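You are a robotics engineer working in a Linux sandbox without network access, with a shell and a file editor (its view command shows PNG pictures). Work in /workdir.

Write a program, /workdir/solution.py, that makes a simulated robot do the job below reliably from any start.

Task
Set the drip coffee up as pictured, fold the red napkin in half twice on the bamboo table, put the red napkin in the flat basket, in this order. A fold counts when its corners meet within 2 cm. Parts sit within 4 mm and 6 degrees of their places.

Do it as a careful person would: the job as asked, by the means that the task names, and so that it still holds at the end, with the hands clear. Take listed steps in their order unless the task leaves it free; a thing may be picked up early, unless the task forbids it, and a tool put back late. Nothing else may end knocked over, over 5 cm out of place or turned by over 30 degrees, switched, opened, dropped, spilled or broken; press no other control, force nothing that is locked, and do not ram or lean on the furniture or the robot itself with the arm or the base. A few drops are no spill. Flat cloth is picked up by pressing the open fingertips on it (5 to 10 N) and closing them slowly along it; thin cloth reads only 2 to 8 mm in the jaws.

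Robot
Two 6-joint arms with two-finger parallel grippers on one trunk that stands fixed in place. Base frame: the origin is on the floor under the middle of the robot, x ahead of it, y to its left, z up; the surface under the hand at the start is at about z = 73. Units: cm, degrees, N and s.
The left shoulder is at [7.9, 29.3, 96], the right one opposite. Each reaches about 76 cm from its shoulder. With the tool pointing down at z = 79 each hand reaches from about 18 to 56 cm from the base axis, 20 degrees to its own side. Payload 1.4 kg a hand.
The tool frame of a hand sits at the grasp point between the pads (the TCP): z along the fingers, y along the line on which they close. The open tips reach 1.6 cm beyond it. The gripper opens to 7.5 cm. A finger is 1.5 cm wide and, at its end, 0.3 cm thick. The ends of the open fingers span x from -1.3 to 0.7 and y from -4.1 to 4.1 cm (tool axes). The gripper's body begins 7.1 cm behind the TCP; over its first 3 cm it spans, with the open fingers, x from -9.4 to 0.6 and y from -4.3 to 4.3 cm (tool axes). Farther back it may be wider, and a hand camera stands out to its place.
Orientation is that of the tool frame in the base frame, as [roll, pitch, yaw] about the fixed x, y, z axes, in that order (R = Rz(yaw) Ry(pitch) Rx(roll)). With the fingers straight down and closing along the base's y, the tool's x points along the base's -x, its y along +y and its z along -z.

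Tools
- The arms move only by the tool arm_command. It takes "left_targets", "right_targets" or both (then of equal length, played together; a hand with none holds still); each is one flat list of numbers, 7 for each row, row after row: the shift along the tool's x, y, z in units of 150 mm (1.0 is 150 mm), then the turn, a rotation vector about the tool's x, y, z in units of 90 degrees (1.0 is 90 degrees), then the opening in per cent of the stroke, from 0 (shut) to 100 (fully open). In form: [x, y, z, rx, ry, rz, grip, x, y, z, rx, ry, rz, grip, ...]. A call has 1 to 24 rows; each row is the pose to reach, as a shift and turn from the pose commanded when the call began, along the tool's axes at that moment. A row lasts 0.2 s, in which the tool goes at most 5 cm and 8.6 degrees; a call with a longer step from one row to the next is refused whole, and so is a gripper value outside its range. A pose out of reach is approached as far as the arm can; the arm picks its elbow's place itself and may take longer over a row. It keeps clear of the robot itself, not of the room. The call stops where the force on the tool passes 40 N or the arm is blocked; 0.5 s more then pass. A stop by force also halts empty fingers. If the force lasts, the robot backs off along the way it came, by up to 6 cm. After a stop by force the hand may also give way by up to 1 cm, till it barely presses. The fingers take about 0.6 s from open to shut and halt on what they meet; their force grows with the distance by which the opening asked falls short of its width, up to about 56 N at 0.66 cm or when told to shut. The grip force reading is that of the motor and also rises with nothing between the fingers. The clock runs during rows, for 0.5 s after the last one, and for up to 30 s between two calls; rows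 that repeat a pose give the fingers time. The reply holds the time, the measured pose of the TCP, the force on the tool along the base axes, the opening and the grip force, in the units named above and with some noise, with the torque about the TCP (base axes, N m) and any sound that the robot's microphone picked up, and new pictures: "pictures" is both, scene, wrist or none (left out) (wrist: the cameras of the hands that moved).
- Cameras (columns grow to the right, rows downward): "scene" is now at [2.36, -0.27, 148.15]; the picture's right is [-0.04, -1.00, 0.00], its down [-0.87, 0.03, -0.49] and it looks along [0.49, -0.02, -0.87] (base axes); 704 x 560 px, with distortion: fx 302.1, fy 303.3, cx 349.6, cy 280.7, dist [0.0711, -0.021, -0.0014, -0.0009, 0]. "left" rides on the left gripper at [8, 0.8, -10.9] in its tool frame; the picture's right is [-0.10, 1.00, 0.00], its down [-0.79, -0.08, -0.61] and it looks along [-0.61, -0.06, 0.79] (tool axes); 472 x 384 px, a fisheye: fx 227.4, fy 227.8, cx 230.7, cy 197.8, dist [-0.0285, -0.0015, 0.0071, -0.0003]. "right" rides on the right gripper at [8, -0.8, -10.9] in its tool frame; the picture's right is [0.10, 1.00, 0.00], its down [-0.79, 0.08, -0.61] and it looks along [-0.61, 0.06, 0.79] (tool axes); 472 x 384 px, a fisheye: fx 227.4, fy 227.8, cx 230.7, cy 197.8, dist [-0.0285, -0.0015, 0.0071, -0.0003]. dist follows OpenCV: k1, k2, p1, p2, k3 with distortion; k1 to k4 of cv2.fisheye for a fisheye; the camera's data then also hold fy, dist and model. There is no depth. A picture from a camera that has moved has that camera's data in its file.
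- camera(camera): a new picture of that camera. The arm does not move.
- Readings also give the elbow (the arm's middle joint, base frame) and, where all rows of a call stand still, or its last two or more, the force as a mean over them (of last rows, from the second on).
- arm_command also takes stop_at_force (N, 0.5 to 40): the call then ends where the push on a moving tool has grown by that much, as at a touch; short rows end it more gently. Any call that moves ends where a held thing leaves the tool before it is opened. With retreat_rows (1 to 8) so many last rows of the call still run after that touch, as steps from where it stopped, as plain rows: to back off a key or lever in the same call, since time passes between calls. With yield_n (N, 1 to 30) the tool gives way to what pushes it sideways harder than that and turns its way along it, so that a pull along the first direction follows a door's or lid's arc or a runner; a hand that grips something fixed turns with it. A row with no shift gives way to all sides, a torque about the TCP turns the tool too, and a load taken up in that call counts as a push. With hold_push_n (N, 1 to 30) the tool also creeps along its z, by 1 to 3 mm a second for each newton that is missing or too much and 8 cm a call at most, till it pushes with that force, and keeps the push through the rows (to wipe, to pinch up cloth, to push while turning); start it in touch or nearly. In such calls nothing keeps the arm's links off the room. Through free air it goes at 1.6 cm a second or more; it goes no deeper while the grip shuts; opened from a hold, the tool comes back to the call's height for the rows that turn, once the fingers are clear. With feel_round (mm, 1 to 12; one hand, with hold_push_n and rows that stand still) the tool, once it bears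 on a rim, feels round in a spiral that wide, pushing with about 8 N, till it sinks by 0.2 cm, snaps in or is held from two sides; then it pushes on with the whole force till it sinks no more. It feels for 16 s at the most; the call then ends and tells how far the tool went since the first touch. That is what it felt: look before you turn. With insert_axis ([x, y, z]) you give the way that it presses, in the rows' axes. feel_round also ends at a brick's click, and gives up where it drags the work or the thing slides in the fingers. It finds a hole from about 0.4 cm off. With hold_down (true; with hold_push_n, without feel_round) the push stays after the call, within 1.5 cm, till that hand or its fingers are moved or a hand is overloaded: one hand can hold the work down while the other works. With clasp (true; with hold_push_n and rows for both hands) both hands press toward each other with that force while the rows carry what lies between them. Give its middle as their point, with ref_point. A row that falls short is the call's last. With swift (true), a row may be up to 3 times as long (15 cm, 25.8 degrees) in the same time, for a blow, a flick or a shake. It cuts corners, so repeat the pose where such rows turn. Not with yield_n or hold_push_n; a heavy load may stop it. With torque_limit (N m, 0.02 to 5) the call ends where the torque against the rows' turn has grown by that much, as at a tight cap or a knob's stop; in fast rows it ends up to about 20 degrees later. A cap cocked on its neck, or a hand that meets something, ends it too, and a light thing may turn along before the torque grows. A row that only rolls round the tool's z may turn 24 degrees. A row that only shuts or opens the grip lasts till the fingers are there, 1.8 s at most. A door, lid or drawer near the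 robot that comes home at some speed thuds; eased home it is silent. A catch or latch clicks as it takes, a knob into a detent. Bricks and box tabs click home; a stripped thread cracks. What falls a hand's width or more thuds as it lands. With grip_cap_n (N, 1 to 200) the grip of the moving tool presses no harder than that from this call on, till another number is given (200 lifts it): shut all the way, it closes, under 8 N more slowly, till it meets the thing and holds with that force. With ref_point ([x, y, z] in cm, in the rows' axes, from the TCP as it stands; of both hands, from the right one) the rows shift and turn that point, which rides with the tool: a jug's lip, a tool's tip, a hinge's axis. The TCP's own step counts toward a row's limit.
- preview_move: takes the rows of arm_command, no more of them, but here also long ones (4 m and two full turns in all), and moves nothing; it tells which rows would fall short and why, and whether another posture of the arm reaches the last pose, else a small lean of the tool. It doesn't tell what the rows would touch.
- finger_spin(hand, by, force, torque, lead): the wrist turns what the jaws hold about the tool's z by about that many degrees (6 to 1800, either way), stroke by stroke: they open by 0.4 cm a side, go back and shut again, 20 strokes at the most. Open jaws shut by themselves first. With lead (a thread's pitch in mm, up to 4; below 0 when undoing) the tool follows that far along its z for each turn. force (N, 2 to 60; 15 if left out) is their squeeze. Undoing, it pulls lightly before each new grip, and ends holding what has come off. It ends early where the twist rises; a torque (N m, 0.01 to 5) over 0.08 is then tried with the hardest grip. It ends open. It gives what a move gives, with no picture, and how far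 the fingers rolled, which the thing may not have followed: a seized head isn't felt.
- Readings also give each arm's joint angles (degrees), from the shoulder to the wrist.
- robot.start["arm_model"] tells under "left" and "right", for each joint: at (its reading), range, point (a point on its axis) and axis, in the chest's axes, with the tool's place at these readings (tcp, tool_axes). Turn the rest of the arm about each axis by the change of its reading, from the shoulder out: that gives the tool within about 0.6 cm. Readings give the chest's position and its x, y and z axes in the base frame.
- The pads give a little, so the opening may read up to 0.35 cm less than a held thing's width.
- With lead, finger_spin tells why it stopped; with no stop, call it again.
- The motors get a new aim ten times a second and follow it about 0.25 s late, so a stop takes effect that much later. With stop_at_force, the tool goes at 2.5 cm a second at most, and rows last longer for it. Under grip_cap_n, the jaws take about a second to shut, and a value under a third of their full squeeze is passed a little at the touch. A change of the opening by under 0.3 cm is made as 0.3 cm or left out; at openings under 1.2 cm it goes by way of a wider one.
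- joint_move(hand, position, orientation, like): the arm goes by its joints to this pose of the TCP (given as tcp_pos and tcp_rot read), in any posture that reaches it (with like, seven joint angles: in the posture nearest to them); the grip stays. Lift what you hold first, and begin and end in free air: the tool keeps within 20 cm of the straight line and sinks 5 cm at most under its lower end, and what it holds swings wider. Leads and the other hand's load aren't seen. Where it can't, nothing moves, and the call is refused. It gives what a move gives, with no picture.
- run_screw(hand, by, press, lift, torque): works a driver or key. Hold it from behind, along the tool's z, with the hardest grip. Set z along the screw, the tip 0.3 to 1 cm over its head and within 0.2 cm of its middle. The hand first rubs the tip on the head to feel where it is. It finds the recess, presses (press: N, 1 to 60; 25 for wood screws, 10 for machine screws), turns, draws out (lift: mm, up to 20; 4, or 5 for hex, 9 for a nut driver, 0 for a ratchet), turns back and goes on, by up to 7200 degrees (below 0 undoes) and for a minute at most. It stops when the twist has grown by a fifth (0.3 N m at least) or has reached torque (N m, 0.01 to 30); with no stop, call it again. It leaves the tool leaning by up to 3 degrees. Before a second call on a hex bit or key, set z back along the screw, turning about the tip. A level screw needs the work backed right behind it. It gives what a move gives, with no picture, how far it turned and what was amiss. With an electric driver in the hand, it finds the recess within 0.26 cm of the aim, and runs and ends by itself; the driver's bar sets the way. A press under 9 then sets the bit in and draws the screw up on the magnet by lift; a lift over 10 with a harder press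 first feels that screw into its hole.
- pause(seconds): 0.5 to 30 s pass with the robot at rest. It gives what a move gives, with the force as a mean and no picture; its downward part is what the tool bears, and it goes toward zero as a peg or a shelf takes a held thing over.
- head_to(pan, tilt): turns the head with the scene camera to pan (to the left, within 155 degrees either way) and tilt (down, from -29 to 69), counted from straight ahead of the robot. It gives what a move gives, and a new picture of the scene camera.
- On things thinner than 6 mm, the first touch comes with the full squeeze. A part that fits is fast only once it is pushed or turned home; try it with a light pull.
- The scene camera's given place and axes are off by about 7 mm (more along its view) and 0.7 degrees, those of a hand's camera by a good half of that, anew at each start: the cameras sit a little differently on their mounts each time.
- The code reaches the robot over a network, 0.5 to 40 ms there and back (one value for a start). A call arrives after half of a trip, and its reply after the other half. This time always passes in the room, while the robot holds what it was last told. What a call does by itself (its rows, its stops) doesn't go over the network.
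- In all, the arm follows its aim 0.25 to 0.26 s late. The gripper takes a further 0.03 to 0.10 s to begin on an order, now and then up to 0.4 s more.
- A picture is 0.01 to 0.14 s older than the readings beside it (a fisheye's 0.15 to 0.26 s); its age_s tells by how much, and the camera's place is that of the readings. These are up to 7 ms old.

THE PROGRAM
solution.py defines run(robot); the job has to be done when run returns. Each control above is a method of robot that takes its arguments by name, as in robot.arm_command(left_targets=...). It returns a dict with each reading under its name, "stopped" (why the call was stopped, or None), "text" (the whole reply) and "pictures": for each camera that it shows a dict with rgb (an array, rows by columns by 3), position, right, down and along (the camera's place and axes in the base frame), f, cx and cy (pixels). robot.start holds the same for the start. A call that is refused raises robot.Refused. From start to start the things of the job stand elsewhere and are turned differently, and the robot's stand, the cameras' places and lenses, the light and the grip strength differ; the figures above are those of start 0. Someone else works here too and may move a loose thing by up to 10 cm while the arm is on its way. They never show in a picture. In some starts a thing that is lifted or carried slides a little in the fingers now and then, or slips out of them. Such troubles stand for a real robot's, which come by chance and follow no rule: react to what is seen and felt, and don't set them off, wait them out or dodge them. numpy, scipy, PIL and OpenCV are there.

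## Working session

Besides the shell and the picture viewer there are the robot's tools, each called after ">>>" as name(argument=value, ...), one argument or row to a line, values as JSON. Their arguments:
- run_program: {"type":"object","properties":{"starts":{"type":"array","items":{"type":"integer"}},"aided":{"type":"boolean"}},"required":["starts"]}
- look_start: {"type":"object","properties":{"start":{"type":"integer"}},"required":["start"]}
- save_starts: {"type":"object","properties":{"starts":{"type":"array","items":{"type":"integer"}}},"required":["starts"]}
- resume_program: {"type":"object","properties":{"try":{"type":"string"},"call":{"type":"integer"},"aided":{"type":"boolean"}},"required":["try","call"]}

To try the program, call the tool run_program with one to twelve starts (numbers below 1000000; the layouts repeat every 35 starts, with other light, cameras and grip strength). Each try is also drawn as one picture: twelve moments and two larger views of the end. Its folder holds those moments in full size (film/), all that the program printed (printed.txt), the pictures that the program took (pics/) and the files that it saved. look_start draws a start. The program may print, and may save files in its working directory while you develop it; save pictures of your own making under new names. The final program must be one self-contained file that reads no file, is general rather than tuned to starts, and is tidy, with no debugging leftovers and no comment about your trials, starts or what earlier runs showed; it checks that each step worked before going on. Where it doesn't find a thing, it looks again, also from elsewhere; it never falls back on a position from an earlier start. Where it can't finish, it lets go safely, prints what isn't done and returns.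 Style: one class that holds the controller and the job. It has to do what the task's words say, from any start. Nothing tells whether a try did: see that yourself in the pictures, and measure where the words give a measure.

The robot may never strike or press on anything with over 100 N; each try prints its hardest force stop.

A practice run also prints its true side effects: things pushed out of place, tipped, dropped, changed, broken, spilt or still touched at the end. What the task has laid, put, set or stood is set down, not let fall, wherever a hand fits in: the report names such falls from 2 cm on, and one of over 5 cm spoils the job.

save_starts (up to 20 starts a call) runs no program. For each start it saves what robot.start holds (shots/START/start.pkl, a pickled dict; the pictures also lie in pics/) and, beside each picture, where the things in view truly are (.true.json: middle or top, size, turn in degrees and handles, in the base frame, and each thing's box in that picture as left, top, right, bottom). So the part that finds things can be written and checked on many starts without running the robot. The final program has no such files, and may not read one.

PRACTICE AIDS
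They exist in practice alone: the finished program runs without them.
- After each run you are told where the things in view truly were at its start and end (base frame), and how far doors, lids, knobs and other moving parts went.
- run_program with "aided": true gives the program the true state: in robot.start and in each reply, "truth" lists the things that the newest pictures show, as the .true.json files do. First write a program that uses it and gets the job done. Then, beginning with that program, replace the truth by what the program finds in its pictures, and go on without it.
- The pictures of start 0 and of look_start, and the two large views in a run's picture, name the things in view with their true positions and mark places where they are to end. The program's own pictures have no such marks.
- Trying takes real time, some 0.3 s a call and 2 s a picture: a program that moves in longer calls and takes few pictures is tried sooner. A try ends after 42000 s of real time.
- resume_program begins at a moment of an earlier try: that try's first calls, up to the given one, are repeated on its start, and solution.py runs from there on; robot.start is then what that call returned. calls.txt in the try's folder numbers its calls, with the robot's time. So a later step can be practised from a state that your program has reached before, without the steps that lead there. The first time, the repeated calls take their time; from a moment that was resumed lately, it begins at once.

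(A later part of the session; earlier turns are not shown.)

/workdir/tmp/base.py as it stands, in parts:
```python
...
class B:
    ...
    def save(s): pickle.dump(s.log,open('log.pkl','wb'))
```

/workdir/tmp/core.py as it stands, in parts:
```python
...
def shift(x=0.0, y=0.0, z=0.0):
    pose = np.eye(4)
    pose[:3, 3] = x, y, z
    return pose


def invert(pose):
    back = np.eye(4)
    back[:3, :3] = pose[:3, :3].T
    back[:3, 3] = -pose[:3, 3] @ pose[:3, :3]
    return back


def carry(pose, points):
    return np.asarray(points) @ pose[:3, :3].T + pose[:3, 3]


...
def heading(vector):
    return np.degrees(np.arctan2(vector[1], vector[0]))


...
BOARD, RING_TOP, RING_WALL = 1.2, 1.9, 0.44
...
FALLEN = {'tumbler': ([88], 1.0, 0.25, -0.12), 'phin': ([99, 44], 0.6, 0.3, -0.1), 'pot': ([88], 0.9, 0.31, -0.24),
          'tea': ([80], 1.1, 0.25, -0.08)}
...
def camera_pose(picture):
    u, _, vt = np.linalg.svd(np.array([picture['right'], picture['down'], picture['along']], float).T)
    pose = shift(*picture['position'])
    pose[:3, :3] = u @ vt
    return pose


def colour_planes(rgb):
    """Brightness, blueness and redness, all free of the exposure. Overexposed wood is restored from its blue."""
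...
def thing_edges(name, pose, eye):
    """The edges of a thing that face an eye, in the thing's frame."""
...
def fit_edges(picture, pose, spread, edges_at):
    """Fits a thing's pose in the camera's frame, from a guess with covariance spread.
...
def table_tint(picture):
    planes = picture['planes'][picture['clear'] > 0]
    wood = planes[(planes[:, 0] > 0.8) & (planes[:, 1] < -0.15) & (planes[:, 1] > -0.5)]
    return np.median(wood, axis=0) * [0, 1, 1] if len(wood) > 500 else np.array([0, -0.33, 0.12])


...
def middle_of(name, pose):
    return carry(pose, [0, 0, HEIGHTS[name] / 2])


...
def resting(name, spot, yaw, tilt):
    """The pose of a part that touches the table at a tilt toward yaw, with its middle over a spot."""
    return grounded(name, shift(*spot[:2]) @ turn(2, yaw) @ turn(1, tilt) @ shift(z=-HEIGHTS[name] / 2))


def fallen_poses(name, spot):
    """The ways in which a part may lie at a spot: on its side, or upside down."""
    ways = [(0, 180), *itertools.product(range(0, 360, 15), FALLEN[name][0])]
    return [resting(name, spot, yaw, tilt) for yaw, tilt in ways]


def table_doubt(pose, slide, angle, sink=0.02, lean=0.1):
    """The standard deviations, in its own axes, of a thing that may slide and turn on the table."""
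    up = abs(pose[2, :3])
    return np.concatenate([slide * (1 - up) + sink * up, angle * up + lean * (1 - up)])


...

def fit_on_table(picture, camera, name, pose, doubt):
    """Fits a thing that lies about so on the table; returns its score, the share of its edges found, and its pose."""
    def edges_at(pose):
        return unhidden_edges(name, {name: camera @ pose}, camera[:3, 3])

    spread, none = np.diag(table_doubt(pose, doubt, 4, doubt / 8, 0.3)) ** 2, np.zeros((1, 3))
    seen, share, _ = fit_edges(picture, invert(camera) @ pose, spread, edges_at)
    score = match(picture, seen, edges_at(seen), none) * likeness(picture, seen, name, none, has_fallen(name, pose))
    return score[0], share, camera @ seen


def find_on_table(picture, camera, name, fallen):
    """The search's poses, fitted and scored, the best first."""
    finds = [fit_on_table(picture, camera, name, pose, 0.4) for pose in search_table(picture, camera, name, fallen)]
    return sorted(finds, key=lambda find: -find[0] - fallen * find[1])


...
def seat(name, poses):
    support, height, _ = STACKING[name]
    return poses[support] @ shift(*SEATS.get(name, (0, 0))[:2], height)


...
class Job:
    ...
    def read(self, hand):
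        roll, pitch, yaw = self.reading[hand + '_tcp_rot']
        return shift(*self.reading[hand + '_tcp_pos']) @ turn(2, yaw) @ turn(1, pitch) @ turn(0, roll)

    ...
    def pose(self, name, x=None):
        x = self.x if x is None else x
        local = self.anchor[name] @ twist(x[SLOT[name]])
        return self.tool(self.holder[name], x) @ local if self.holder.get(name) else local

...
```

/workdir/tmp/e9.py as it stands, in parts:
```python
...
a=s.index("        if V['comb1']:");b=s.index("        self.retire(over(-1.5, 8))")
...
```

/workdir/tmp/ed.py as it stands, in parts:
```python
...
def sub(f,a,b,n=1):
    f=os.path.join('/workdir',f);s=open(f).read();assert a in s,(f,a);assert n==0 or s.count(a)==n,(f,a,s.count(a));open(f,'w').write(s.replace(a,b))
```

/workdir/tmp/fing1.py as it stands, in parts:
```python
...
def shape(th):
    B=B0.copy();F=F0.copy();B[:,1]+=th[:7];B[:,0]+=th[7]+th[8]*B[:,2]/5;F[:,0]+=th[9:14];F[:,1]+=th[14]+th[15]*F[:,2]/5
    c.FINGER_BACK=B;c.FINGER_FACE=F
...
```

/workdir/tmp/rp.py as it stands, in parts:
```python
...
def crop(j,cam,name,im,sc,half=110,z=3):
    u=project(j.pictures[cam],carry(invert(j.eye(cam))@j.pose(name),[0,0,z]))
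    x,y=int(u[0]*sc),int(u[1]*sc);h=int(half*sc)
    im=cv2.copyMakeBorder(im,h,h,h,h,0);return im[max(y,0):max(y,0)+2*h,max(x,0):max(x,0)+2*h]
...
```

```bash
cd /workdir; cat src/50_class.py; cat src/20_shapes.py
```

```text
# ---------------------------------------------------------------- the controller and the job

# The filter's blocks of six numbers, each with its mean and standard deviation at the start. A joint's
# error is an offset, a sag under its load, a lag behind its last motion, and a play that any move renews.
ARM_ERRORS = {'offset': ([0] * 6, [1.5, 1.5, 1.5, 2, 2, 3]),
              'sag': ([0, 0.03, 0.1, 0.8, 0.8, 0], [0, 0.12, 0.25, 0.7, 0.7, 0.2]),
              'lag': ([0.12, 0.03, 0.03, 0, 0.05, 0.05], [0.06, 0.05, 0.06, 0.06, 0.07, 0.05]),
              'play': ([0] * 6, [0.07, 0.08, 0.1, 0.2, 0.25, 0.15]),
              'mount': ([0] * 6, [0.25, 0.25, 0.45, 0.4, 0.4, 0.4])}
BLOCKS = {'scene': ([0] * 6, [0.7, 0.7, 1.0, 0.7, 0.7, 0.7]), 'glance': ([0] * 6, [0.08] * 6),
          **{(hand, kind): prior for hand in SIDE for kind, prior in ARM_ERRORS.items()},
          **{name: ([0] * 6, [0] * 6) for name in (*RINGS, 'napkin')}}
SLOT = {key: slice(6 * i, 6 * i + 6) for i, key in enumerate(BLOCKS)}
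# The share of a thing's edges that a picture has to show for it to count as seen.
SEEN = {'server': 0.47, 'phin': 0.5, 'lid': 0.55, 'tea': 0.5, 'press': 0.5, 'pot': 0.45, 'tumbler': 0.4,
        'basket': 0.45, 'napkin': 0.55}
# The score that a search's find has to reach.
FOUND = {'server': 0.5, 'phin': 0.35, 'lid': 0.45, 'tea': 0.18, 'press': 0.38, 'pot': 0.25, 'tumbler': 0.24,
         'basket': 0.38}


class Job:
    """A step that can't be done raises RuntimeError; the job then lets go, looks again and tries anew."""

    def __init__(self, robot):
        self.robot, self.reading = robot, robot.start
        self.x = np.concatenate([mean for mean, _ in BLOCKS.values()]).astype(float)
        self.spread = np.diag(np.concatenate([sigma for _, sigma in BLOCKS.values()]) ** 2)
        self.anchor, self.holder, self.fixtures, self.missed = {}, {}, {'table': shift(z=TABLE)}, set(FOUND)
        self.aim = {hand: self.read(hand) for hand in SIDE}
        self.gap = {hand: self.reading[hand + '_finger_gap'] for hand in SIDE}
        self.q = {hand: joints(hand, self.read(hand)) for hand in SIDE}
        self.loads = {hand: joint_loads(hand, self.q[hand]) for hand in SIDE}
        self.sense = {hand: np.zeros(6) for hand in SIDE}
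        self.mount = {hand: invert(self.read(hand)) @ camera_pose(robot.start['pictures'][hand]) for hand in SIDE}
        self.pictures, self.placed, self.adrift, self.dropped, self.tilts = {}, [], set(), set(), {}
        self.cloth = self.corners = self.edge = self.origin = None
        self.yaw = 0.0

    # ------------------------------------------------------------ the belief

    def read(self, hand):
        roll, pitch, yaw = self.reading[hand + '_tcp_rot']
        return shift(*self.reading[hand + '_tcp_pos']) @ turn(2, yaw) @ turn(1, pitch) @ turn(0, roll)

    def joint_errors(self, hand, x, loads):
        offset, sag, lag, play = (x[SLOT[hand, kind]] for kind in ('offset', 'sag', 'lag', 'play'))
        return offset + sag * loads - lag * self.sense[hand] + play

    def tool(self, hand, x=None):
        """Where the hand truly is."""
        x = self.x if x is None else x
        return links(hand, self.q[hand] + self.joint_errors(hand, x, self.loads[hand]))[-1]

    def tools(self):
        return {hand: self.tool(hand) for hand in SIDE}

    def reading_for(self, hand, pose):
        """What the hand reads when it truly is at pose."""
        q = joints(hand, pose)
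        q -= self.joint_errors(hand, self.x, joint_loads(hand, q))
        return links(hand, np.clip(q, JOINT_LOW + 1, JOINT_HIGH - 1))[-1]

    def eye(self, camera, x=None):
        x = self.x if x is None else x
        if camera == 'scene':
            return self.pictures['scene']['pose'] @ twist(x[SLOT['scene']] + x[SLOT['glance']])
        return self.tool(camera, x) @ self.mount[camera] @ twist(x[SLOT[camera, 'mount']])

    def pose(self, name, x=None):
        x = self.x if x is None else x
        local = self.anchor[name] @ twist(x[SLOT[name]])
        return self.tool(self.holder[name], x) @ local if self.holder.get(name) else local

    def poses(self):
        return {**self.fixtures, **{name: self.pose(name) for name in self.anchor}}

    def columns(self, *owners):
        """The filter's entries that belong to these things, hands or cameras."""
        owners += ('glance',) * ('scene' in owners) + tuple(self.holder.get(owner) for owner in owners)
        return [i for key, slot in SLOT.items() if (key if isinstance(key, str) else key[0]) in owners
                for i in range(slot.start, slot.stop)]

    def learn(self, miss, *owners):
        """Updates the filter with the knowledge that miss(x) is a standard normal error."""
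        prior = self.x
        for _ in range(3):
            value, slope = derive(miss, self.x, self.columns(*owners))
            gain = np.linalg.solve(slope @ self.spread @ slope.T + np.eye(len(value)), slope @ self.spread).T
            before, self.x = self.x, prior - gain @ (value - slope @ (self.x - prior))
            if abs(self.x - before).max() < 0.3:
                break
        rest = np.eye(len(prior)) - gain @ slope
        self.spread = rest @ self.spread @ rest.T + gain @ gain.T

    def forget(self, key, kept, sigma):
        """Keeps only a share of what is known of a block, and adds new doubt."""
        slot, kept = SLOT[key], np.broadcast_to(kept, 6)
        self.x[slot] *= kept
        self.spread[slot] *= kept[:, None]
        self.spread[:, slot] *= kept
        self.spread[slot, slot] += np.diag(np.square(sigma))

    def put(self, name, pose, sigma):
        self.anchor[name], self.holder[name] = pose, None
        self.forget(name, 0, sigma)

    def put_upright(self, name, spot, slide):
        """Takes a dropped part to stand near a spot: on the table, or on the server."""
        if distance(np.array([*spot[:2], TABLE + 1, 0]), 'server', self.pose('server')) < 0:
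            self.put(name, shift(*spot[:2], TABLE + BOARD), [slide, slide, 0.3, 4, 4, 3])
        else:
            self.put(name, shift(*spot[:2], TABLE), [slide, slide, 0.02, 0.1, 0.1, 3])

    def loosen(self, name, slide, angle):
        """Allows for a thing's having moved: over its support, or between the pads."""
        if self.holder[name]:
            lever = invert(self.anchor[name]) @ shift(*PAD)
            slope = derive(lambda v: untwist(lever @ twist(v) @ invert(lever)), np.zeros(6), range(6))[1]
            slope *= [slide, 0.005, slide, angle / 10, angle, angle / 10]
            self.spread[SLOT[name], SLOT[name]] += slope @ slope.T
        elif self.pose(name)[2, 3] > TABLE + 0.6:
            self.forget(name, 1, [slide / 2, slide / 2, slide / 2, angle, angle, 0])
        else:
            self.forget(name, 1, [slide, slide, 0, 0, 0, angle])

    def hand_over(self, name, holder):
        """Lets a thing ride with a hand from now on, or with none."""
        def local(x):
            return (invert(self.tool(holder, x)) if holder else np.eye(4)) @ self.pose(name, x)

        anchor, change = local(self.x), np.eye(len(self.x))
        change[SLOT[name]] = derive(lambda x: untwist(invert(anchor) @ local(x)), self.x, self.columns(name, holder))[1]
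        self.spread = change @ self.spread @ change.T
        self.x[SLOT[name]] = 0
        self.anchor[name], self.holder[name] = anchor, holder

    def note(self, reply):
        self.reading = reply
        for hand in SIDE:
            q = joints(hand, self.read(hand))
            moved, self.q[hand] = q - self.q[hand], q
            if abs(moved).max() > 0.12:
                self.loads[hand] = joint_loads(hand, q)
                self.sense[hand] = np.clip(self.sense[hand] + moved / 0.2, -1, 1)
                kept = np.exp(-abs(moved) / 1.0 - 0.1)
                self.forget((hand, 'play'), kept, np.sqrt(1 - kept ** 2) * ARM_ERRORS['play'][1])
                self.forget((hand, 'offset'), 1, np.full(6, 0.015 * np.sqrt(abs(moved).max())))
                for name in (name for name, holder in self.holder.items() if holder == hand):
                    self.loosen(name, 0.02 + 0.003 * abs(moved).max(), 0.2 + 0.03 * abs(moved).max())

    # ------------------------------------------------------------ looking

    def develop(self, camera, picture):
        picture = self.pictures[camera] = dict(picture, planes=colour_planes(picture['rgb']))
        if camera == 'scene':
            picture.update(pose=camera_pose(picture), clear=np.ones(picture['planes'].shape[:2], np.float32))
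            self.forget('glance', 0, BLOCKS['glance'][1])
        else:
            tool = invert(self.eye(camera)) @ self.tool(camera)
            picture['clear'] = hand_mask(picture, tool, self.reading[camera + '_finger_gap'])
        picture['tint'] = table_tint(picture)
        return picture

    def register(self, picture, relative, edges_at, enough, *owners):
        """Fits edges whose pose in the camera's frame is relative(x), and learns from them if enough are found."""
        guess = relative(self.x)
        slope = derive(lambda x: untwist(invert(guess) @ relative(x)), self.x, self.columns(*owners))[1]
        spread = slope @ self.spread @ slope.T
        pose, share, evidence = fit_edges(picture, guess, spread, edges_at)
        if enough - 0.15 < share < enough + 0.15:
            freer = fit_edges(picture, guess, 5 * spread, edges_at)
            if freer[1] > share + 0.25:
                pose, share, evidence = freer
        if share >= enough:
            self.learn(lambda x: evidence[0] @ untwist(invert(pose) @ relative(x)) - evidence[1], *owners)
        return share >= enough

    def see_fingers(self, hand, picture):
        """Learns from the fingers' outline how the camera sits on the hand."""
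        picture = dict(picture, planes=colour_planes(picture['rgb']), clear=np.ones(picture['rgb'].shape[:2], 'f4'))
        edges = finger_edges(self.reading[hand + '_finger_gap'])
        return self.register(picture, lambda x: invert(self.mount[hand] @ twist(x[SLOT[hand, 'mount']])),
                             lambda _: edges, 0.6, hand)

    def see(self, camera, name):
        """Looks for a thing in a camera's last picture: True if seen, False if it isn't there, None if unsure."""
        picture, eye, poses = self.pictures[camera], self.eye(camera), self.poses()

        def edges_at(pose):
            edges = unhidden_edges(name, {**poses, name: eye @ pose}, eye[:3, 3])
            if len(edges) == 0:
                return edges
            return edges[sample(picture['clear'], project(picture, carry(pose, edges[:, :3]))) > 0.9]

        def relative(x):
            return invert(self.eye(camera, x)) @ self.pose(name, x)

        guess = relative(self.x)
        shown, whole = len(edges_at(guess)), len(thing_edges(name, poses[name], eye[:3, 3]))
        if shown < max(10, 0.3 * whole):
            return None
        enough = 0.38 if has_fallen(name, poses[name]) else SEEN[name]
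        if self.register(picture, relative, edges_at, enough, camera, name):
            return True
        if name in self.placed or self.sunk(name) or shown < 0.6 * whole and not self.holder[name]:
            return None
        spread = self.spread.copy()
        self.loosen(name, 0.8, 6)
        if self.register(picture, relative, edges_at, enough + 0.1, camera, name):
            return True
        self.spread = spread
        return False

    def observe(self, camera, picture):
        """Updates the belief from a picture."""
        self.develop(camera, picture)
        for name in SEEN:
            seen = self.see(camera, name) if name in self.anchor else None
            if seen is not None:
                self.missed = self.missed - {name} if seen else self.missed | {name}

    def finds(self, camera, name, strictness):
        """The poses in which a camera's last picture shows a thing where no other stands, the likeliest first."""
        others = FOUND.keys() - self.missed - set(self.placed)
        for fallen in (False, True) if name in self.dropped else (False,):
            for score, _, pose in find_on_table(self.pictures[camera], self.eye(camera), name, fallen):
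                middle = np.append(middle_of(name, pose) if fallen else carry(pose, [0, 0, 0.6]), 1.0)
                near = not fallen or norm(middle[:3] - self.pose(name)[:3, 3]) < 21
                if score > FOUND[name] * strictness and near and middle[0] > (self.edge or 0) - 3 and all(
                        distance(middle, other, self.pose(other)) > 0 for other in others):
                    yield pose

    def search(self, camera, strictness=1.0):
        """Searches the table in a camera's last picture for the missed things; tells whether all are found."""
        for name in FOUND:
            if name not in self.missed or self.holder.get(name):
                continue
            for pose in self.finds(camera, name, strictness):
                self.put(name, pose, table_doubt(pose, 1, 3))
                if self.see(camera, name) or strictness == 1:
                    self.missed.discard(name)
                    break
            for part in self.placed if name == 'server' else []:
                self.put(part, seat(part, self.poses()), [0.5, 0.5, 0.1, 1.5, 1.5, 0])
        return not self.missed & {name for name in FOUND if not self.holder.get(name)}

    def survey(self):
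        """Parks the hands and finds what is not where it was: with the scene camera, then with a hand's."""
        for pan, tilt, aside in ((-6, 58, 0), (-14, 62, 5), (4, 54, 8)):
            for hand in sorted(SIDE, key=lambda hand: self.read(hand)[0, 3]):
                self.park(hand, aside)
            self.note(self.robot.head_to(pan=pan, tilt=tilt))
            self.observe('scene', self.reading['pictures']['scene'])
            if self.search('scene'):
                return
        for x, y in [] if self.load('right') else itertools.product((28, 42), (-35, -18, 0)):
            self.travel('right', tool_pose([x, y, 96], heading(outward('right', [x, y]))), look=True)
            if self.search('right', 0.7):
                return
        raise RuntimeError('not found: ' + ', '.join(sorted(self.missed)))

    # ------------------------------------------------------------ moving

    def play(self, rows, look=False, **options):
        """Sends rows of (commanded pose, opening in cm) for one or both hands; tells whether all of them ran."""
        count = len(next(iter(rows.values())))
        for first in range(0, count, 24):
            targets = {}
            for hand, line in rows.items():
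                back = invert(self.aim[hand])
                targets[hand + '_targets'] = [
                    float(value) for pose, gap in line[first:first + 24]
                    for value in (*untwist(back @ pose) / np.repeat([15, 90], 3), np.clip(100 * gap / STROKE, 0, 100))]
            last = first + 24 >= count
            self.note(self.robot.arm_command(pictures='wrist' if look and last else 'none', **targets, **options))
            cut = self.reading['stopped'] or 'out of reach' in self.reading['text']
            for hand, line in rows.items():
                self.aim[hand], self.gap[hand] = line[first:first + 24][-1]
                if cut or 'hold_push_n' in options:
                    self.aim[hand] = self.read(hand)
                    self.adrift.add(hand)
            for name, holder in self.holder.items():
                if holder and self.gap[holder] == 0 and not self.holds(holder, GRIPS[name][0]):
                    self.hand_over(name, None)
                    self.put_upright(name, self.pose(name)[:3, 3], 2)
                    self.missed.add(name)
                    self.dropped |= {name} & FALLEN.keys()
                    raise RuntimeError(f'the {name} slipped out of the fingers')
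            if cut:
                return False
        for hand in rows if look else []:
            self.observe(hand, self.reading['pictures'][hand])
        return True

    def settle(self, hand):
        """Makes the commanded pose known again after a call that left it unknown. For free air only."""
        if hand in self.adrift:
            self.aim[hand] = self.read(hand)
            with contextlib.suppress(self.robot.Refused):
                self.note(self.robot.joint_move(hand=hand, position=self.reading[hand + '_tcp_pos'],
                                                orientation=self.reading[hand + '_tcp_rot'],
                                                like=self.reading[hand + '_joint angles']))
                self.adrift.discard(hand)

    def glide(self, ways, gap=None, speed=3.0, look=False, rest=0, **options):
        """Moves hands together through commanded poses, easing into and out of each."""
        rows = {hand: [] for hand in ways}
        for leg in range(len(next(iter(ways.values())))):
            ends = {hand: ([self.aim[hand]] + way)[leg:leg + 2] for hand, way in ways.items()}
            if all(abs(a - b).max() < 1e-3 for a, b in ends.values()):
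                continue
            cruise = max(steps_between(a, b, speed, 2.7 * speed) for a, b in ends.values())
            pace = np.minimum(1, (np.minimum(np.arange(cruise + 2), np.arange(cruise + 2)[::-1]) + 1) / 3)
            pace = pace if cruise > 1 else np.ones(1)
            for hand, (a, b) in ends.items():
                rows[hand] += [blend(a, b, share) for share in np.cumsum(pace) / pace.sum()]
        for hand, line in rows.items():
            line += [ways[hand][-1]] * max(rest, 2 * look, len(line) == 0)
        return self.play({hand: [(pose, self.gap[hand] if gap is None else gap) for pose in line]
                          for hand, line in rows.items()}, look, **options)

    def go(self, hand, *poses, **options):
        """Moves a hand through true poses."""
        return self.glide({hand: [self.reading_for(hand, pose) for pose in poses]}, **options)

    def nudge(self, hand, pose, wiggle=0.0, **options):
        """Corrects a hand by what it lacks of a true pose nearby, so that friction is made up for.

        The command never lies more than a light push under the hand. A wiggle circles round it on the way.
        """
        wanted = self.reading_for(hand, pose)
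        lead = untwist(invert(wanted) @ self.aim[hand] @ invert(self.tool(hand)) @ pose)
        lead *= np.repeat([min(1, 1.0 / (norm(lead[:3]) + 1e-9)), min(1, 1.0 / (norm(lead[3:]) + 1e-9))], 3)
        aim = wanted @ twist(lead)
        aim[2, 3] = max(aim[2, 3], self.read(hand)[2, 3] - 1.1)
        if wiggle:
            phases = np.linspace(0, np.pi, 22)
            way = [shift(*wiggle * np.sin(a) ** 0.5 * turn(2, np.degrees(6 * a))[:2, 0]) @ aim for a in phases[:-1]]
            return self.play({hand: [(pose, self.gap[hand]) for pose in way + [aim] * 3]}, **options)
        return self.glide({hand: [aim]}, **{'speed': 0.7, **options})

    def load(self, hand):
        for name, holder in self.holder.items():
            if holder == hand:
                return name, invert(self.tool(hand)) @ self.pose(name)
        return None

    def travel(self, hand, goal, spared=(), **options):
        """Takes a hand to a true pose, over whatever stands between."""
        for _ in range(3):
            gap = max(self.reading[hand + '_finger_gap'], options.get('gap') or 0)
            way, _ = plan_route(hand, self.tools(), goal, gap, self.poses(), spared, self.load(hand))
            if hand in self.adrift or options.get('gap', STROKE) < gap - 0.1:
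                self.go(hand, way.pop(0))
                self.settle(hand)
            if self.go(hand, *way, **options):
                return
            if self.reading['stopped']:
                break
        raise RuntimeError('the arm did not get to where it was sent')

    def park(self, hand, aside=0):
        """Takes a hand out of the scene camera's way; what it holds stays upright."""
        goal = tool_pose([22 - aside / 2, -(41 + aside) * SIDE[hand], 100], -20 * SIDE[hand])
        if self.load(hand):
            lean = np.degrees(np.arccos(-self.tool(hand)[2, 2]))
            goal = tool_pose([28, -(50 + aside) * SIDE[hand], 93], -40 * SIDE[hand], lean)
        if norm((self.tool(hand) - goal)[:3, 3]) > 3.5:
            self.travel(hand, goal)

    def fingers(self, hand, gap, rows=3, **options):
        line = [(self.aim[hand], value) for value in np.linspace(self.reading[hand + '_finger_gap'], gap, rows + 1)[1:]]
        return self.play({hand: line + line[-1:] * 2}, **options)


# ---------------------------------------------------------------- what the things look like

# How an edge shows: its kind, the weights of brightness, blueness and redness, and its half width.
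STEP, RIDGE, CONTRAST, LEANING = range(4)
DARK = (STEP, 1.0, 0, 0, 0.06)
STEEL = (LEANING, 0.5, -1.6, 0.6, 0.08)
GLASS = (STEP, 0, -2.5, 2.5, 0.1)
GLASS_RIM = (RIDGE, 0.3, 1.5, -1.5, 0.25)
GREEN = (LEANING, 0.5, -0.5, 3.0, 0.14)
GREEN_RIM = (RIDGE, 0.3, 0, -2.5, 0.28)
WHITE_RIM = (RIDGE, 0.8, 0.4, 0, 0.25)
SKYLINE = (CONTRAST, 0.8, 0.5, 0.5, 0.08)
GROOVE = (RIDGE, -2.5, 0, 0, 0.3)
WICKER = (STEP, 1.3, 0, 0, 0.15)
ANY = (CONTRAST, 0.8, 1.0, 1.0, 0.08)
PINK = (STEP, 0, -1.5, -1.05, 0.15)
# The slopes of the line of sight between which an edge shows, where they aren't the usual ones.
SLOPES = {GREEN_RIM: (0.2, 1), SKYLINE: (-0.05, 0.2)}

# The rings on the server, as x, y and inner radius in its own frame.
SEATS = {'tumbler': (-3.69, 0.0, 2.55), 'pot': (4.81, 3.6, 2.0), 'tea': (4.81, -3.6, 1.63)}
BOARD, RING_TOP, RING_WALL = 1.2, 1.9, 0.44

# Level edges: look, the half that shows (1 near, -1 far, 0 both), radius, height, and, where they
# aren't zero, the middle and half the straight lengths. Each thing's origin is under its middle.
RINGS = {
    'server': [(DARK, 1, 2.03, 0.0, 0, 0, 6.43, 4.69), (DARK, -1, 2.05, 1.03, 0, 0, 6.4, 4.73)]
    + [(GROOVE, 1, r + RING_WALL, 1.44, x, y) for x, y, r in SEATS.values()]
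    + [(GROOVE, -1, r, 1.54, x, y) for x, y, r in SEATS.values()],
    'basket': [(WICKER, 1, 1.7, 0.16, 0, 0, 8.23, 8.23), (WICKER, -1, 1.45, 2.15, 0, 0, 8.3, 8.3)],
    'phin': [(DARK, 0, 2.44, 6.05), (STEEL, 0, 3.68, 0.81)],
    'tea': [(WHITE_RIM, 0, 2.24, 4.13), (ANY, 1, 1.64, 0.05)],
    'pot': [(GREEN_RIM, 0, 1.94, 4.48), (SKYLINE, -1, 2.0, 4.6), (GREEN, 1, 1.8, -0.05)],
    'lid': [(STEEL, 0, 2.9, 0.73), (DARK, -1, 0.74, 2.91), (DARK, 1, 0.74, 1.65)],
    'press': [(STEEL, 0, 2.29, 0.27)],
    'tumbler': [(GLASS_RIM, 0, 2.64, 7.7), (GLASS, 0, 2.17, 0.73), (GLASS, 1, 2.46, 0.07)],
}
# Side walls: look, then radius and height at the bottom and at the top.
WALLS = {
    'phin': [(ANY, 2.72, 1.4, 2.72, 5.2)],
    'tea': [(ANY, 2.08, 2.2, 2.32, 3.7)],
    'pot': [(GREEN, 1.89, 0.5, 2.02, 4.0)],
    'lid': [(DARK, 0.74, 1.7, 0.74, 2.9)],
    'press': [(ANY, 0.61, 2.8, 0.61, 3.9)],
    'tumbler': [(GLASS, 2.52, 1.0, 2.78, 7.3)],
}
# The open napkin's corners, counter-clockwise from the near left, and how far the hem after each bows out.
CORNERS = np.array([[-15.44, 15.12, 0.15], [-14.91, -15.12, 0.15], [15.45, -15.12, 0.15], [14.9, 15.12, 0.15]])
BOWS = [[-0.39, -0.83, -1.17, -1.25, -1.12, -1.0, -0.96, -1.0, -0.94, -0.69, -0.31],
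        [-0.11, -0.21, -0.12, 0.11, 0.39, 0.61, 0.63, 0.46, 0.2, 0.1, 0.02],
        [-0.03, -0.07, -0.04, 0.2, 0.57, 0.75, 0.7, 0.42, 0.15, 0.06, 0.06],
        [-0.36, -0.68, -0.84, -0.82, -0.64, -0.54, -0.47, -0.5, -0.55, -0.44, -0.24]]
# Rings of known colour: radius, height, brightness, and blueness and redness beyond the table's.
COLOURS = {
    'server': [(2.0, 1.0, 0.4, -0.05, 0.15), (5.5, 1.0, 0.4, -0.03, 0.13)],
    'basket': [(3.0, 0.4, 0.72, -0.05, 0.02), (6.0, 0.4, 0.72, -0.05, 0.02)],
    'phin': [(0.7, 6.0, 0.19, 0.29, -0.06), (1.6, 6.0, 0.19, 0.29, -0.06)],
    'tea': [(0.9, 3.3, 0.73, -0.3, -0.03), (1.4, 3.3, 0.73, -0.22, -0.03)],
    'pot': [(0.8, 3.8, 1.13, 0.23, -0.12), (1.94, 4.4, 0.92, 0.19, -0.14)],
    'lid': [(0.1, 2.5, 0.25, 0.34, -0.13), (2.1, 0.9, 0.7, 0.32, -0.12)],
    'press': [(0.1, 2.0, 0.68, 0.3, -0.11), (1.5, 0.3, 0.7, 0.33, -0.13)],
    'tumbler': [(1.2, 0.8, 0.87, 0.11, -0.07), (1.5, 3.5, 0.9, 0.11, -0.08)],
}
# The room that each part takes, as cylinders: radius, bottom and top.
BODIES = {
    'tumbler': [(2.8, 0, 7.8)],
    'phin': [(2.7, 0, 6.1), (3.7, 0.5, 0.8)],
    'press': [(2.25, 0, 0.2), (0.25, 0, 2.7), (0.6, 2.7, 4.0)],
    'lid': [(2.9, 0, 0.7), (1.8, 0, 1.2), (0.7, 0, 3.1)],
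    'pot': [(2.08, 0, 4.6)],
    'tea': [(1.55, 0, 1.5), (2.05, 1.5, 3.0), (2.33, 3.0, 4.2)],
}
HEIGHTS = {name: max(top for _, _, top in body) for name, body in BODIES.items()}
# The parts that may fall over: the tilts at which each lies, and the brightness, blueness and redness of its wall.
FALLEN = {'tumbler': ([88], 1.0, 0.25, -0.12), 'phin': ([99, 44], 0.6, 0.3, -0.1), 'pot': ([88], 0.9, 0.31, -0.24),
          'tea': ([80], 1.1, 0.25, -0.08)}
# Their convex pieces, each spanned by rings of a radius and a height.
PIECES = {'tumbler': [[(2.35, 0), (2.75, 7.8)]], 'pot': [[(1.82, 0), (2.05, 4.6)]],
          'phin': [[(2.2, 0), (2.72, 0.8), (2.72, 6.1)], [(3.68, 0.6), (3.68, 0.8)]],
          'tea': [[(1.6, 0), (2.1, 2.2), (2.33, 4.2)]]}
HULLS = {name: [np.array([carry(turn(2, angle), [r, 0, z]) for r, z in rings for angle in range(0, 360, 15)])
                for rings in pieces] for name, pieces in PIECES.items()}
# A finger's outer edge on the camera's side and its inner edge on the far side, from the pad outward.
FINGER_BACK = np.array([[0.49, 0.33, 1.27], [0.5, 0.5, 0.37], [0.51, 0.64, -0.63], [0.52, 0.91, -1.63],
                        [0.54, 1.34, -2.63], [0.55, 1.74, -3.63], [0.56, 2.15, -4.63]])
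FINGER_FACE = np.array([[-0.46, -0.02, 1.37], [-1.59, 0.02, 0.47], [-2.68, 0.08, -0.73], [-3.66, 0.14, -1.93],
                        [-4.7, 0.2, -3.13]])
```

```bash
cd /workdir; ls runs/057_start1420/film; tail -n 32 runs/057_start1420/calls.txt; ls runs/057_start1420/pics | tail -n 70 | grep png | tr '\n' ' '; python - <<'E'
from PIL import Image
import glob
fs=['runs/057_start1420/pics/%s_right.png'%k for k in ('158','159','171')]
im=Image.new('RGB',(1900,640))
for i,(f,box) in enumerate(zip(fs,[(150,20,360,230),(120,20,330,230),(262,0,472,210)])):
    im.paste(Image.open(f).crop(box).resize((630,630),Image.LANCZOS),(i*633,0))
im.save('tmp/a.png')
E
```

```text
00_0s.png
01_26s.png
02_45s.png
03_66s.png
04_93s.png
05_114s.png
06_142s.png
07_170s.png
08_218s.png
09_276s.png
10_301s.png
11_345s.png
109 246.7 s arm_command
110 249.0 s arm_command
111 250.5 s arm_command
112 252.9 s arm_command
113 258.0 s arm_command
114 260.5 s arm_command
115 261.8 s arm_command
116 263.7 s arm_command
117 265.0 s arm_command
118 266.9 s arm_command
119 271.0 s arm_command
120 272.6 s arm_command
121 274.1 s arm_command
122 276.3 s arm_command
123 277.0 s joint_move
124 280.6 s arm_command
125 281.6 s head_to
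126 287.5 s arm_command
127 288.2 s arm_command
128 294.2 s arm_command
129 300.3 s arm_command
130 301.3 s head_to
131 307.1 s arm_command
132 308.2 s arm_command
133 314.4 s arm_command
134 321.1 s arm_command
135 322.1 s head_to
136 331.0 s arm_command
137 332.5 s arm_command
138 337.2 s arm_command
139 344.2 s arm_command
140 345.2 s arm_command
113_right.png 114_right.png 115_right.png 117_right.png 118_right.png 121_right.png 124_right.png 125_right.png 126_right.png 127_right.png 128_right.png 129_right.png 131_right.png 132_right.png 133_right.png 134_right.png 135_right.png 136_right.png 138_right.png 140_right.png 141_right.png 142_right.png 143_right.png 145_right.png 148_right.png 149_right.png 156_scene.png 158_right.png 159_right.png 162_scene.png 164_right.png 165_right.png 168_scene.png 170_right.png 171_right.png 
```

View /workdir/tmp/a.png

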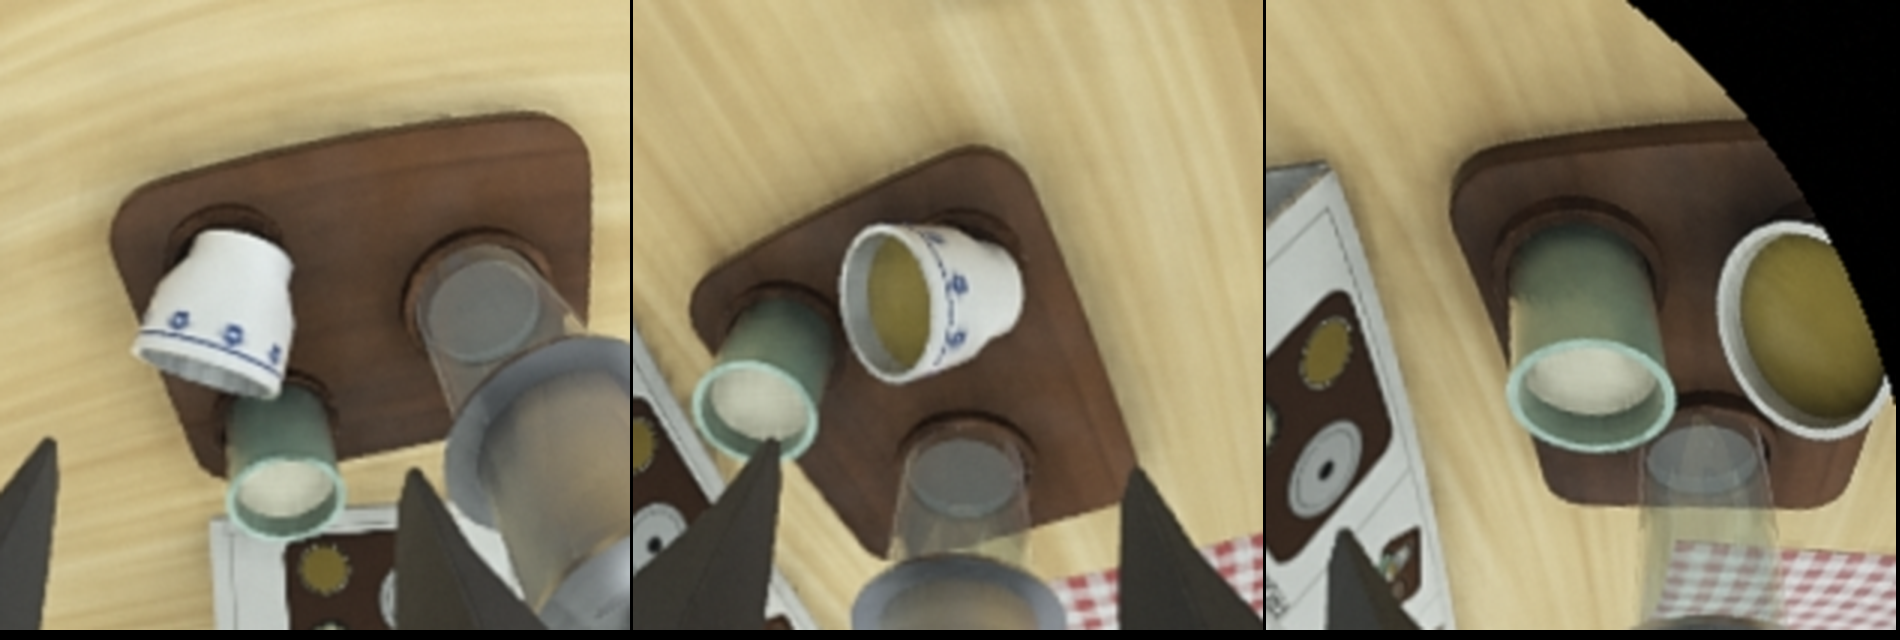

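```bash
cd /workdir; sed -n 125,158p src/40_plan.py; sed -n 1,22p src/35_search.py; grep -n "def plan_part" -A25 src/40_plan.py; grep -n "def grip_pose" -A10 src/*.py; grep -n "^GRIPS" -A3 src/*.py; sed -n 115,160p src/30_vision.py
```

```text
    spots = np.array(list(itertools.product(np.arange(max(edge + 5, 30), 53, 2), range(-40, 10, 2), [TABLE])))
    rooms = [min(norm(cloth - spot, axis=1).min(), distance(np.append(spot, 5), 'server', poses['server']),
                 *(distance(np.append(spot, 0), name, pose) for name, pose in poses.items() if name in RINGS))
             for spot in spots]
    return [spots[i] for i in np.argsort(rooms)[::-1] if rooms[i] > 4.5]


def plan_aside(name, poses, cloth, edge):
    """A free spot for a part, and the hand, lean and yaws for bringing it there."""
    others = {other: pose for other, pose in poses.items() if other != name}
    for foot in free_spots(others, cloth, edge)[:5]:
        merit, *plan = plan_part(name, poses, foot, range(-22, 57, 8))
        if merit > 0:
            return foot, *plan
    raise RuntimeError(f'there is no room to handle the {name}')


def plan_turn(name, others, starts, ends):
    """The merit, hand and its two poses for taking a part across its waist from one of starts to one of ends."""
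    def merit(hand, tool, load=None):
        slack = min(leeway(hand, tool), leeway(hand, shift(z=6) @ tool)) if tool[2, 2] < -0.55 else 0
        if slack < 2:
            return -1
        return min(slack / 8, clearance([tool, shift(z=4) @ tool], gap, others, ['table'], load) - 0.4, 1)

    plans, gap = [(-1,)], opening(GRIPS[name][0])
    for hand, angle in itertools.product(SIDE, range(0, 360, 8)):
        grip = shift(z=GRIPS[name][1] + 0.5) @ turn(1, angle) @ shift(*-PAD)
        up, first = max(((merit(hand, tool), tool) for tool in starts @ grip), key=lambda option: option[0])
        for last in ends @ grip if up > 0 else []:
            direct = (1.2 + np.trace(first[:3, :3].T @ last[:3, :3])) / 4
            plans.append((min(up, merit(hand, last, (name, invert(grip)))) * direct, hand, first, last))
    return max(plans, key=lambda plan: plan[0])



def table_tint(picture):
    planes = picture['planes'][picture['clear'] > 0]
    wood = planes[(planes[:, 0] > 0.8) & (planes[:, 1] < -0.15) & (planes[:, 1] > -0.5)]
    return np.median(wood, axis=0) * [0, 1, 1] if len(wood) > 500 else np.array([0, -0.33, 0.12])


def likeness(picture, pose, name, offsets, fallen):
    """How well a thing's colours match, from 0 to 1, for each of many offsets in the camera's frame."""
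    rings, spread = COLOURS[name], [0.17, 0.13 if name == 'tea' else 0.06, 0.04]
    if fallen:
        rings, spread = [(1.2, share * HEIGHTS[name], *FALLEN[name][1:]) for share in (0.4, 0.6)], [0.3, 0.08, 0.04]
    spots = np.array([[r * np.cos(a), r * np.sin(a), *rest] for r, *rest in rings for a in np.arange(6) * np.pi / 3])
    seen = sample(picture['planes'], project(picture, carry(pose, spots[:, :3]) + offsets[:, None]))
    return np.exp(-(((seen - picture['tint'] - spots[:, 3:]) / spread) ** 2).sum(-1) / 4).mean(1)


def middle_of(name, pose):
    return carry(pose, [0, 0, HEIGHTS[name] / 2])


100:def plan_part(name, poses, foot, leans=LEANS):
101-    """The best merit (over 0 if it can be done), hand, lean and yaws for taking a part and setting it at foot."""
102-    others = {other: pose for other, pose in poses.items() if other != name}
103-    plans = []
104-    for hand, lean in itertools.product(SIDE, leans):
105-        down, yaw_down = best_yaw(hand, name, foot, lean, others, supports(name), STACKING[name][2] + 1)
106-        if down > -5:
107-            up, yaw_up = best_yaw(hand, name, poses[name][:3, 3], lean, others, supports(name), 4)
108-            plans.append((min(up, down) + 0.2 * max(up, down) - abs(lean) / 50, hand, lean, yaw_up, yaw_down))
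109-    return max(plans, default=(-np.inf, None, 0, 0, 0))
110-
111-
112-def seating_merit(poses):
113-    """The merit of the hardest place to come down on, when the parts are set up in their order."""
114-    poses, merits = dict(poses), []
115-    for name in STACKING:
116-        del poses[name]
117-        merits.append(max(best_yaw(hand, name, seat(name, poses)[:3, 3], lean, poses, supports(name), 2)[0]
118-                          for hand, lean in itertools.product(SIDE, LEANS)))
119-        poses[name] = seat(name, poses)
120-    return min(merits)
121-
122-
123-def free_spots(poses, cloth, edge):
124-    """Spots on the table within easy reach that keep off the things and the cloth, the roomiest first."""
125-    spots = np.array(list(itertools.product(np.arange(max(edge + 5, 30), 53, 2), range(-40, 10, 2), [TABLE])))
src/40_plan.py:39:def grip_pose(name, foot, yaw, lean):
src/40_plan.py-40-    """The tool's pose for holding a part that stands upright at foot."""
src/40_plan.py-41-    pose = tool_pose([0, 0, 0], yaw, lean)
src/40_plan.py-42-    axis, lowest = carry(pose, PAD), carry(pose, [0.5, 0, TIP])
src/40_plan.py-43-    return shift(*(foot - [axis[0], axis[1], lowest[2] - GRIPS[name][1]])) @ pose
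src/40_plan.py-44-
src/40_plan.py-45-
src/40_plan.py-46-def tips_pose(spot, yaw, lean, roll=0.0):
src/40_plan.py-47-    """The tool's pose with its fingertips at a spot; a roll tilts it sideways."""
src/40_plan.py-48-    return shift(*spot) @ turn(2, yaw) @ turn(0, roll) @ turn(1, 180 - lean) @ shift(*-TIPS)
src/40_plan.py-49-
src/40_plan.py:9:GRIPS = {'tumbler': (5.5, 5.2), 'phin': (5.4, 3.5), 'press': (1.2, 2.7), 'lid': (1.45, 1.8),
src/40_plan.py-10-         'pot': (4.1, 2.3), 'tea': (4.6, 2.3)}
src/40_plan.py-11-PAD = np.array([-0.35, 0, 0.9])
src/40_plan.py-12-TIPS = np.array([0.2, 0, TIP])
def has_fallen(name, pose):
    return name in FALLEN and pose[2, 2] < 0.8


def thing_edges(name, pose, eye):
    """The edges of a thing that face an eye, in the thing's frame."""
    eye = carry(invert(pose), eye)
    if name == 'napkin':
        return hem_edges()
    if has_fallen(name, pose):
        return outline_edges(eye, HULLS[name], STEEL if name == 'phin' else GLASS)
    return np.vstack([ring_edges(eye, *ring) for ring in RINGS[name]]
                     + [wall_edges(eye, *wall) for wall in WALLS.get(name, [])])


def finger_edges(gap):
    rows = []
    for side, (line, outward) in itertools.product((1, -1), ((FINGER_BACK, 1), (FINGER_FACE, -1))):
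        line = (line + [0, gap / 2, 0]) * [1, side, 1]
        steps = np.diff(line, axis=0)
        for share in (0.25, 0.75):
            rows.append(edge_rows(line[:-1] + share * steps, steps, [0, side * outward, 0], DARK))
    return np.vstack(rows)


def behind(points, eye, radius, bottom, top):
    """Whether an upright cylinder at the origin hides the points from the eye."""
    ray = eye - points
    rise = np.where(abs(ray[:, 2]) < 1e-6, 1e-6, ray[:, 2])
    first, last = np.sort([(bottom - points[:, 2]) / rise, (top - points[:, 2]) / rise], axis=0)
    first, last = np.maximum(first, 0), np.minimum(last, 1)
    nearest = np.clip(-(points[:, :2] * ray[:, :2]).sum(1) / ((ray[:, :2] ** 2).sum(1) + 1e-9), first, last)
    return (last > first) & (norm(points[:, :2] + nearest[:, None] * ray[:, :2], axis=1) < radius)


def unhidden_edges(name, poses, eye):
    """The edges of a thing that no part hides from the eye. Glass hides nothing of itself."""
    edges = thing_edges(name, poses[name], eye)
    if name in SEATS and 'server' in poses:
        points = carry(invert(poses['server']) @ poses[name], edges[:, :3])
        edges = edges[(points[:, 2] > RING_TOP + 0.1) | (norm(points[:, :2] - SEATS[name][:2], axis=1) > 3.2)]
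    for other in BODIES.keys() & poses.keys() - ({name} & {'tumbler'}):
        there = invert(poses[other])
        points, grow = carry(there @ poses[name], edges[:, :3]), (-0.2 if other == name else 0.25)
        hidden = [behind(points, carry(there, eye), r + grow, z0 - grow, z1 + grow) for r, z0, z1 in BODIES[other]
                  if z1 - z0 + 2 * grow > 0]
```

```bash
cd /workdir; cp -r src tmp/src_v31; cd tmp; cat > e1.py <<'E'
from ed import sub
sub('src/35_search.py','''def fallen_poses(name, spot):
    """The ways in which a part may lie at a spot: on its side, or upside down."""
    ways = [(0, 180), *itertools.product(range(0, 360, 15), FALLEN[name][0])]
    return [resting(name, spot, yaw, tilt) for yaw, tilt in ways]
''','''def fallen_poses(name, spot, on_server=False):
    """The ways in which a part may lie at a spot: on its side, upside down, or tilted by a ring of the server."""
    ways = [(0, 180), *itertools.product(range(0, 360, 15), FALLEN[name][0] + [18, 32] * on_server)]
    return [shift(z=BOARD * on_server) @ resting(name, spot, yaw, tilt) for yaw, tilt in ways]
''')
sub('src/35_search.py','''def fit_on_table(picture, camera, name, pose, doubt):''','''def fit_on_table(picture, camera, name, pose, doubt, lean=0.3):''')
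sub('src/35_search.py','''table_doubt(pose, doubt, 4, doubt / 8, 0.3)''','''table_doubt(pose, doubt, 4, doubt / 8, lean)''')
E
python e1.py; cd ..; ./build.sh; cd tmp; cat > t9.py <<'E'
import json,sys,time
from PIL import Image
from core import *
def load(k):
    d=json.load(open('../runs/057_start1420/pics/%s.json'%k)); d['rgb']=np.array(Image.open('../runs/057_start1420/pics/%s.png'%k).convert('RGB'))
    d['planes']=colour_planes(d['rgb']); d['clear']=np.ones(d['planes'].shape[:2],'f4'); d['tint']=table_tint(d); return d
sc=load('156_scene'); eye=camera_pose(sc)
server=find_on_table(sc,eye,'server',False)[0][2]; print(server[:3,3],heading(server[:2,0]))
for name in ('tea',):
  for fallen in (False,True):
    for s,sh,p in find_on_table(sc,eye,name,fallen)[:4]: print(fallen,round(s,2),round(sh,2),middle_of(name,p).round(1))
tot=0
spot=seat('tea',{'server':server})[:3,3]; print(spot)
for k in ('158_right','159_right'):
    p=load(k); cam=camera_pose(p)
    best=None
    for dx in (-1.5,0,1.5):
      for dy in (-1.5,0,1.5):
        g=invert(cam)@shift(dx,dy)@server
        seen,share,_=fit_edges(p,g,np.diag([1,1,1,3,3,3])**2.,lambda q:thing_edges('server',server,carry(server@invert(q),np.zeros(3))))
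        if best is None or share>best[0]: best=share,seen
    cam=server@invert(best[1]); print(k,best[0])
    t=time.time()
    for off in ([0,0,0],):
        ways=fallen_poses('tea',spot+off,True)
        fits=[fit_on_table(p,cam,'tea',w,1,4) for w in ways]
    m=np.array([s+sh for s,sh,_ in fits]); tot=tot+m
    for i in np.argsort(-m)[:5]:
        q=fits[i][2]; print('  ',i,round(fits[i][0],2),round(fits[i][1],2),middle_of('tea',q).round(1),'tilt %.0f toward %.0f'%(np.degrees(np.arccos(q[2,2])),heading(q[:2,2])))
    print(time.time()-t)
for i in np.argsort(-tot)[:5]:
    q=fits[i][2]; print('T',i,round(tot[i],2),middle_of('tea',q).round(1),'tilt %.0f toward %.0f'%(np.degrees(np.arccos(q[2,2])),heading(q[:2,2])))
E
python t9.py
```

```text
[54.0017127  -8.61515886 73.00448629] -90.44248866946803
False 0.06 0.24 [ 56.6 -16.9  75.1]
False 0.05 0.27 [ 25.6 -23.5  75.1]
False 0.04 0.26 [ 49.4 -18.8  75.1]
False 0.04 0.2 [ 25.6 -27.4  75.1]
True 0.75 0.57 [ 52.  -14.2  75.1]
True 0.79 0.52 [ 52.3 -14.   75. ]
True 0.78 0.5 [ 52.3 -13.8  75.1]
True 0.86 0.4 [ 51.3 -13.3  75.1]
[ 50.36570176 -13.39720072  74.20764881]
158_right 0.6504065040650406
   67 0.63 0.42 [ 50.7 -13.5  76.4] tilt 78 toward -31
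   64 0.58 0.45 [ 50.8 -13.5  76.4] tilt 79 toward -42
   0 0.48 0.48 [ 51.4 -13.6  76.3] tilt 177 toward -82
   37 0.43 0.48 [ 51.7 -13.7  76.1] tilt 76 toward 180
   16 0.36 0.45 [ 51.7 -14.   76.3] tilt 78 toward 75
3.2261664867401123
159_right 0.7073170731707317
   0 0.24 0.68 [ 52.2 -13.7  76.5] tilt 174 toward -11
   61 0.29 0.5 [ 50.7 -14.5  76.8] tilt 75 toward -61
   66 0.18 0.6 [ 50.7 -13.7  76.7] tilt 37 toward -53
   63 0.16 0.51 [ 50.8 -13.7  76.6] tilt 36 toward -57
   35 0.11 0.56 [ 51.5 -14.6  77.1] tilt 21 toward 175
4.213618993759155
T 0 1.87 [ 52.2 -13.7  76.5] tilt 174 toward -11
T 67 1.58 [ 51.2 -14.   76.6] tilt 77 toward -31
T 61 1.53 [ 50.7 -14.5  76.8] tilt 75 toward -61
T 64 1.52 [ 51.  -14.3  76.7] tilt 75 toward -46
T 16 1.43 [ 52.  -14.1  76.2] tilt 80 toward 78
```

```bash
cd /workdir/tmp; sed -i 's/spot=seat(.tea.,{.server.:server})\[:3,3\]/spot=np.array([52,-14.2,75.])/' t9.py; cat > t9b.py <<'E'
import core,sys
thr=float(sys.argv[1]); tl=eval(sys.argv[2])
core.has_fallen=lambda name,pose: name in core.FALLEN and pose[2,2]<thr
def fp(name, spot, on_server=False):
    ways = [(0, 180), *core.itertools.product(range(0, 360, 15), core.FALLEN[name][0] + tl * on_server)]
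    return [core.shift(z=core.BOARD * on_server) @ core.resting(name, spot, yaw, tilt) for yaw, tilt in ways]
core.fallen_poses=fp
exec(open('t9.py').read())
E
python t9b.py 0.9 "[30,45]" | tail -n 19; python t9b.py 0.8 "[20,42]" | tail -n 19
```

```text
158_right 0.6504065040650406
   66 0.58 0.68 [ 50.9 -13.7  76.5] tilt 44 toward -44
   63 0.6 0.65 [ 50.9 -13.7  76.5] tilt 44 toward -50
   69 0.6 0.6 [ 51.  -13.6  76.5] tilt 43 toward -38
   67 0.66 0.45 [ 50.9 -13.6  76. ] tilt 81 toward -33
   64 0.61 0.48 [ 50.9 -13.6  76. ] tilt 81 toward -41
2.448413848876953
159_right 0.7073170731707317
   63 0.44 0.98 [ 50.7 -14.   77.4] tilt 41 toward -51
   66 0.5 0.9 [ 50.8 -14.   77.2] tilt 44 toward -46
   69 0.49 0.8 [ 50.8 -14.   77.2] tilt 46 toward -41
   62 0.54 0.68 [ 50.6 -14.1  77.5] tilt 34 toward -55
   65 0.48 0.7 [ 50.6 -14.1  77.4] tilt 35 toward -52
4.277453422546387
T 66 2.66 [ 50.8 -14.   77.2] tilt 44 toward -46
T 63 2.66 [ 50.7 -14.   77.4] tilt 41 toward -51
T 69 2.49 [ 50.8 -14.   77.2] tilt 46 toward -41
T 62 2.23 [ 50.6 -14.1  77.5] tilt 34 toward -55
T 65 2.14 [ 50.6 -14.1  77.4] tilt 35 toward -52
158_right 0.6504065040650406
   66 0.58 0.68 [ 50.9 -13.7  76.6] tilt 44 toward -46
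   63 0.6 0.65 [ 50.9 -13.7  76.5] tilt 43 toward -50
   69 0.6 0.6 [ 51.  -13.6  76.4] tilt 43 toward -38
   67 0.66 0.45 [ 50.9 -13.6  76. ] tilt 81 toward -33
   64 0.61 0.48 [ 50.9 -13.6  76. ] tilt 81 toward -41
2.4279870986938477
159_right 0.7073170731707317
   66 0.5 1.0 [ 50.7 -14.   77.3] tilt 42 toward -48
   63 0.45 1.0 [ 50.7 -14.1  77.4] tilt 40 toward -52
   69 0.49 0.85 [ 50.8 -14.   77.2] tilt 45 toward -44
   60 0.42 0.52 [ 50.7 -14.   77.4] tilt 38 toward -70
   0 0.26 0.62 [ 52.3 -13.6  76.3] tilt 174 toward -1
4.961947917938232
T 66 2.75 [ 50.7 -14.   77.3] tilt 42 toward -48
T 63 2.7 [ 50.7 -14.1  77.4] tilt 40 toward -52
T 69 2.54 [ 50.8 -14.   77.2] tilt 45 toward -44
T 0 1.92 [ 52.3 -13.6  76.3] tilt 174 toward -1
T 30 1.73 [ 51.3 -14.3  76.9] tilt 42 toward 147
```

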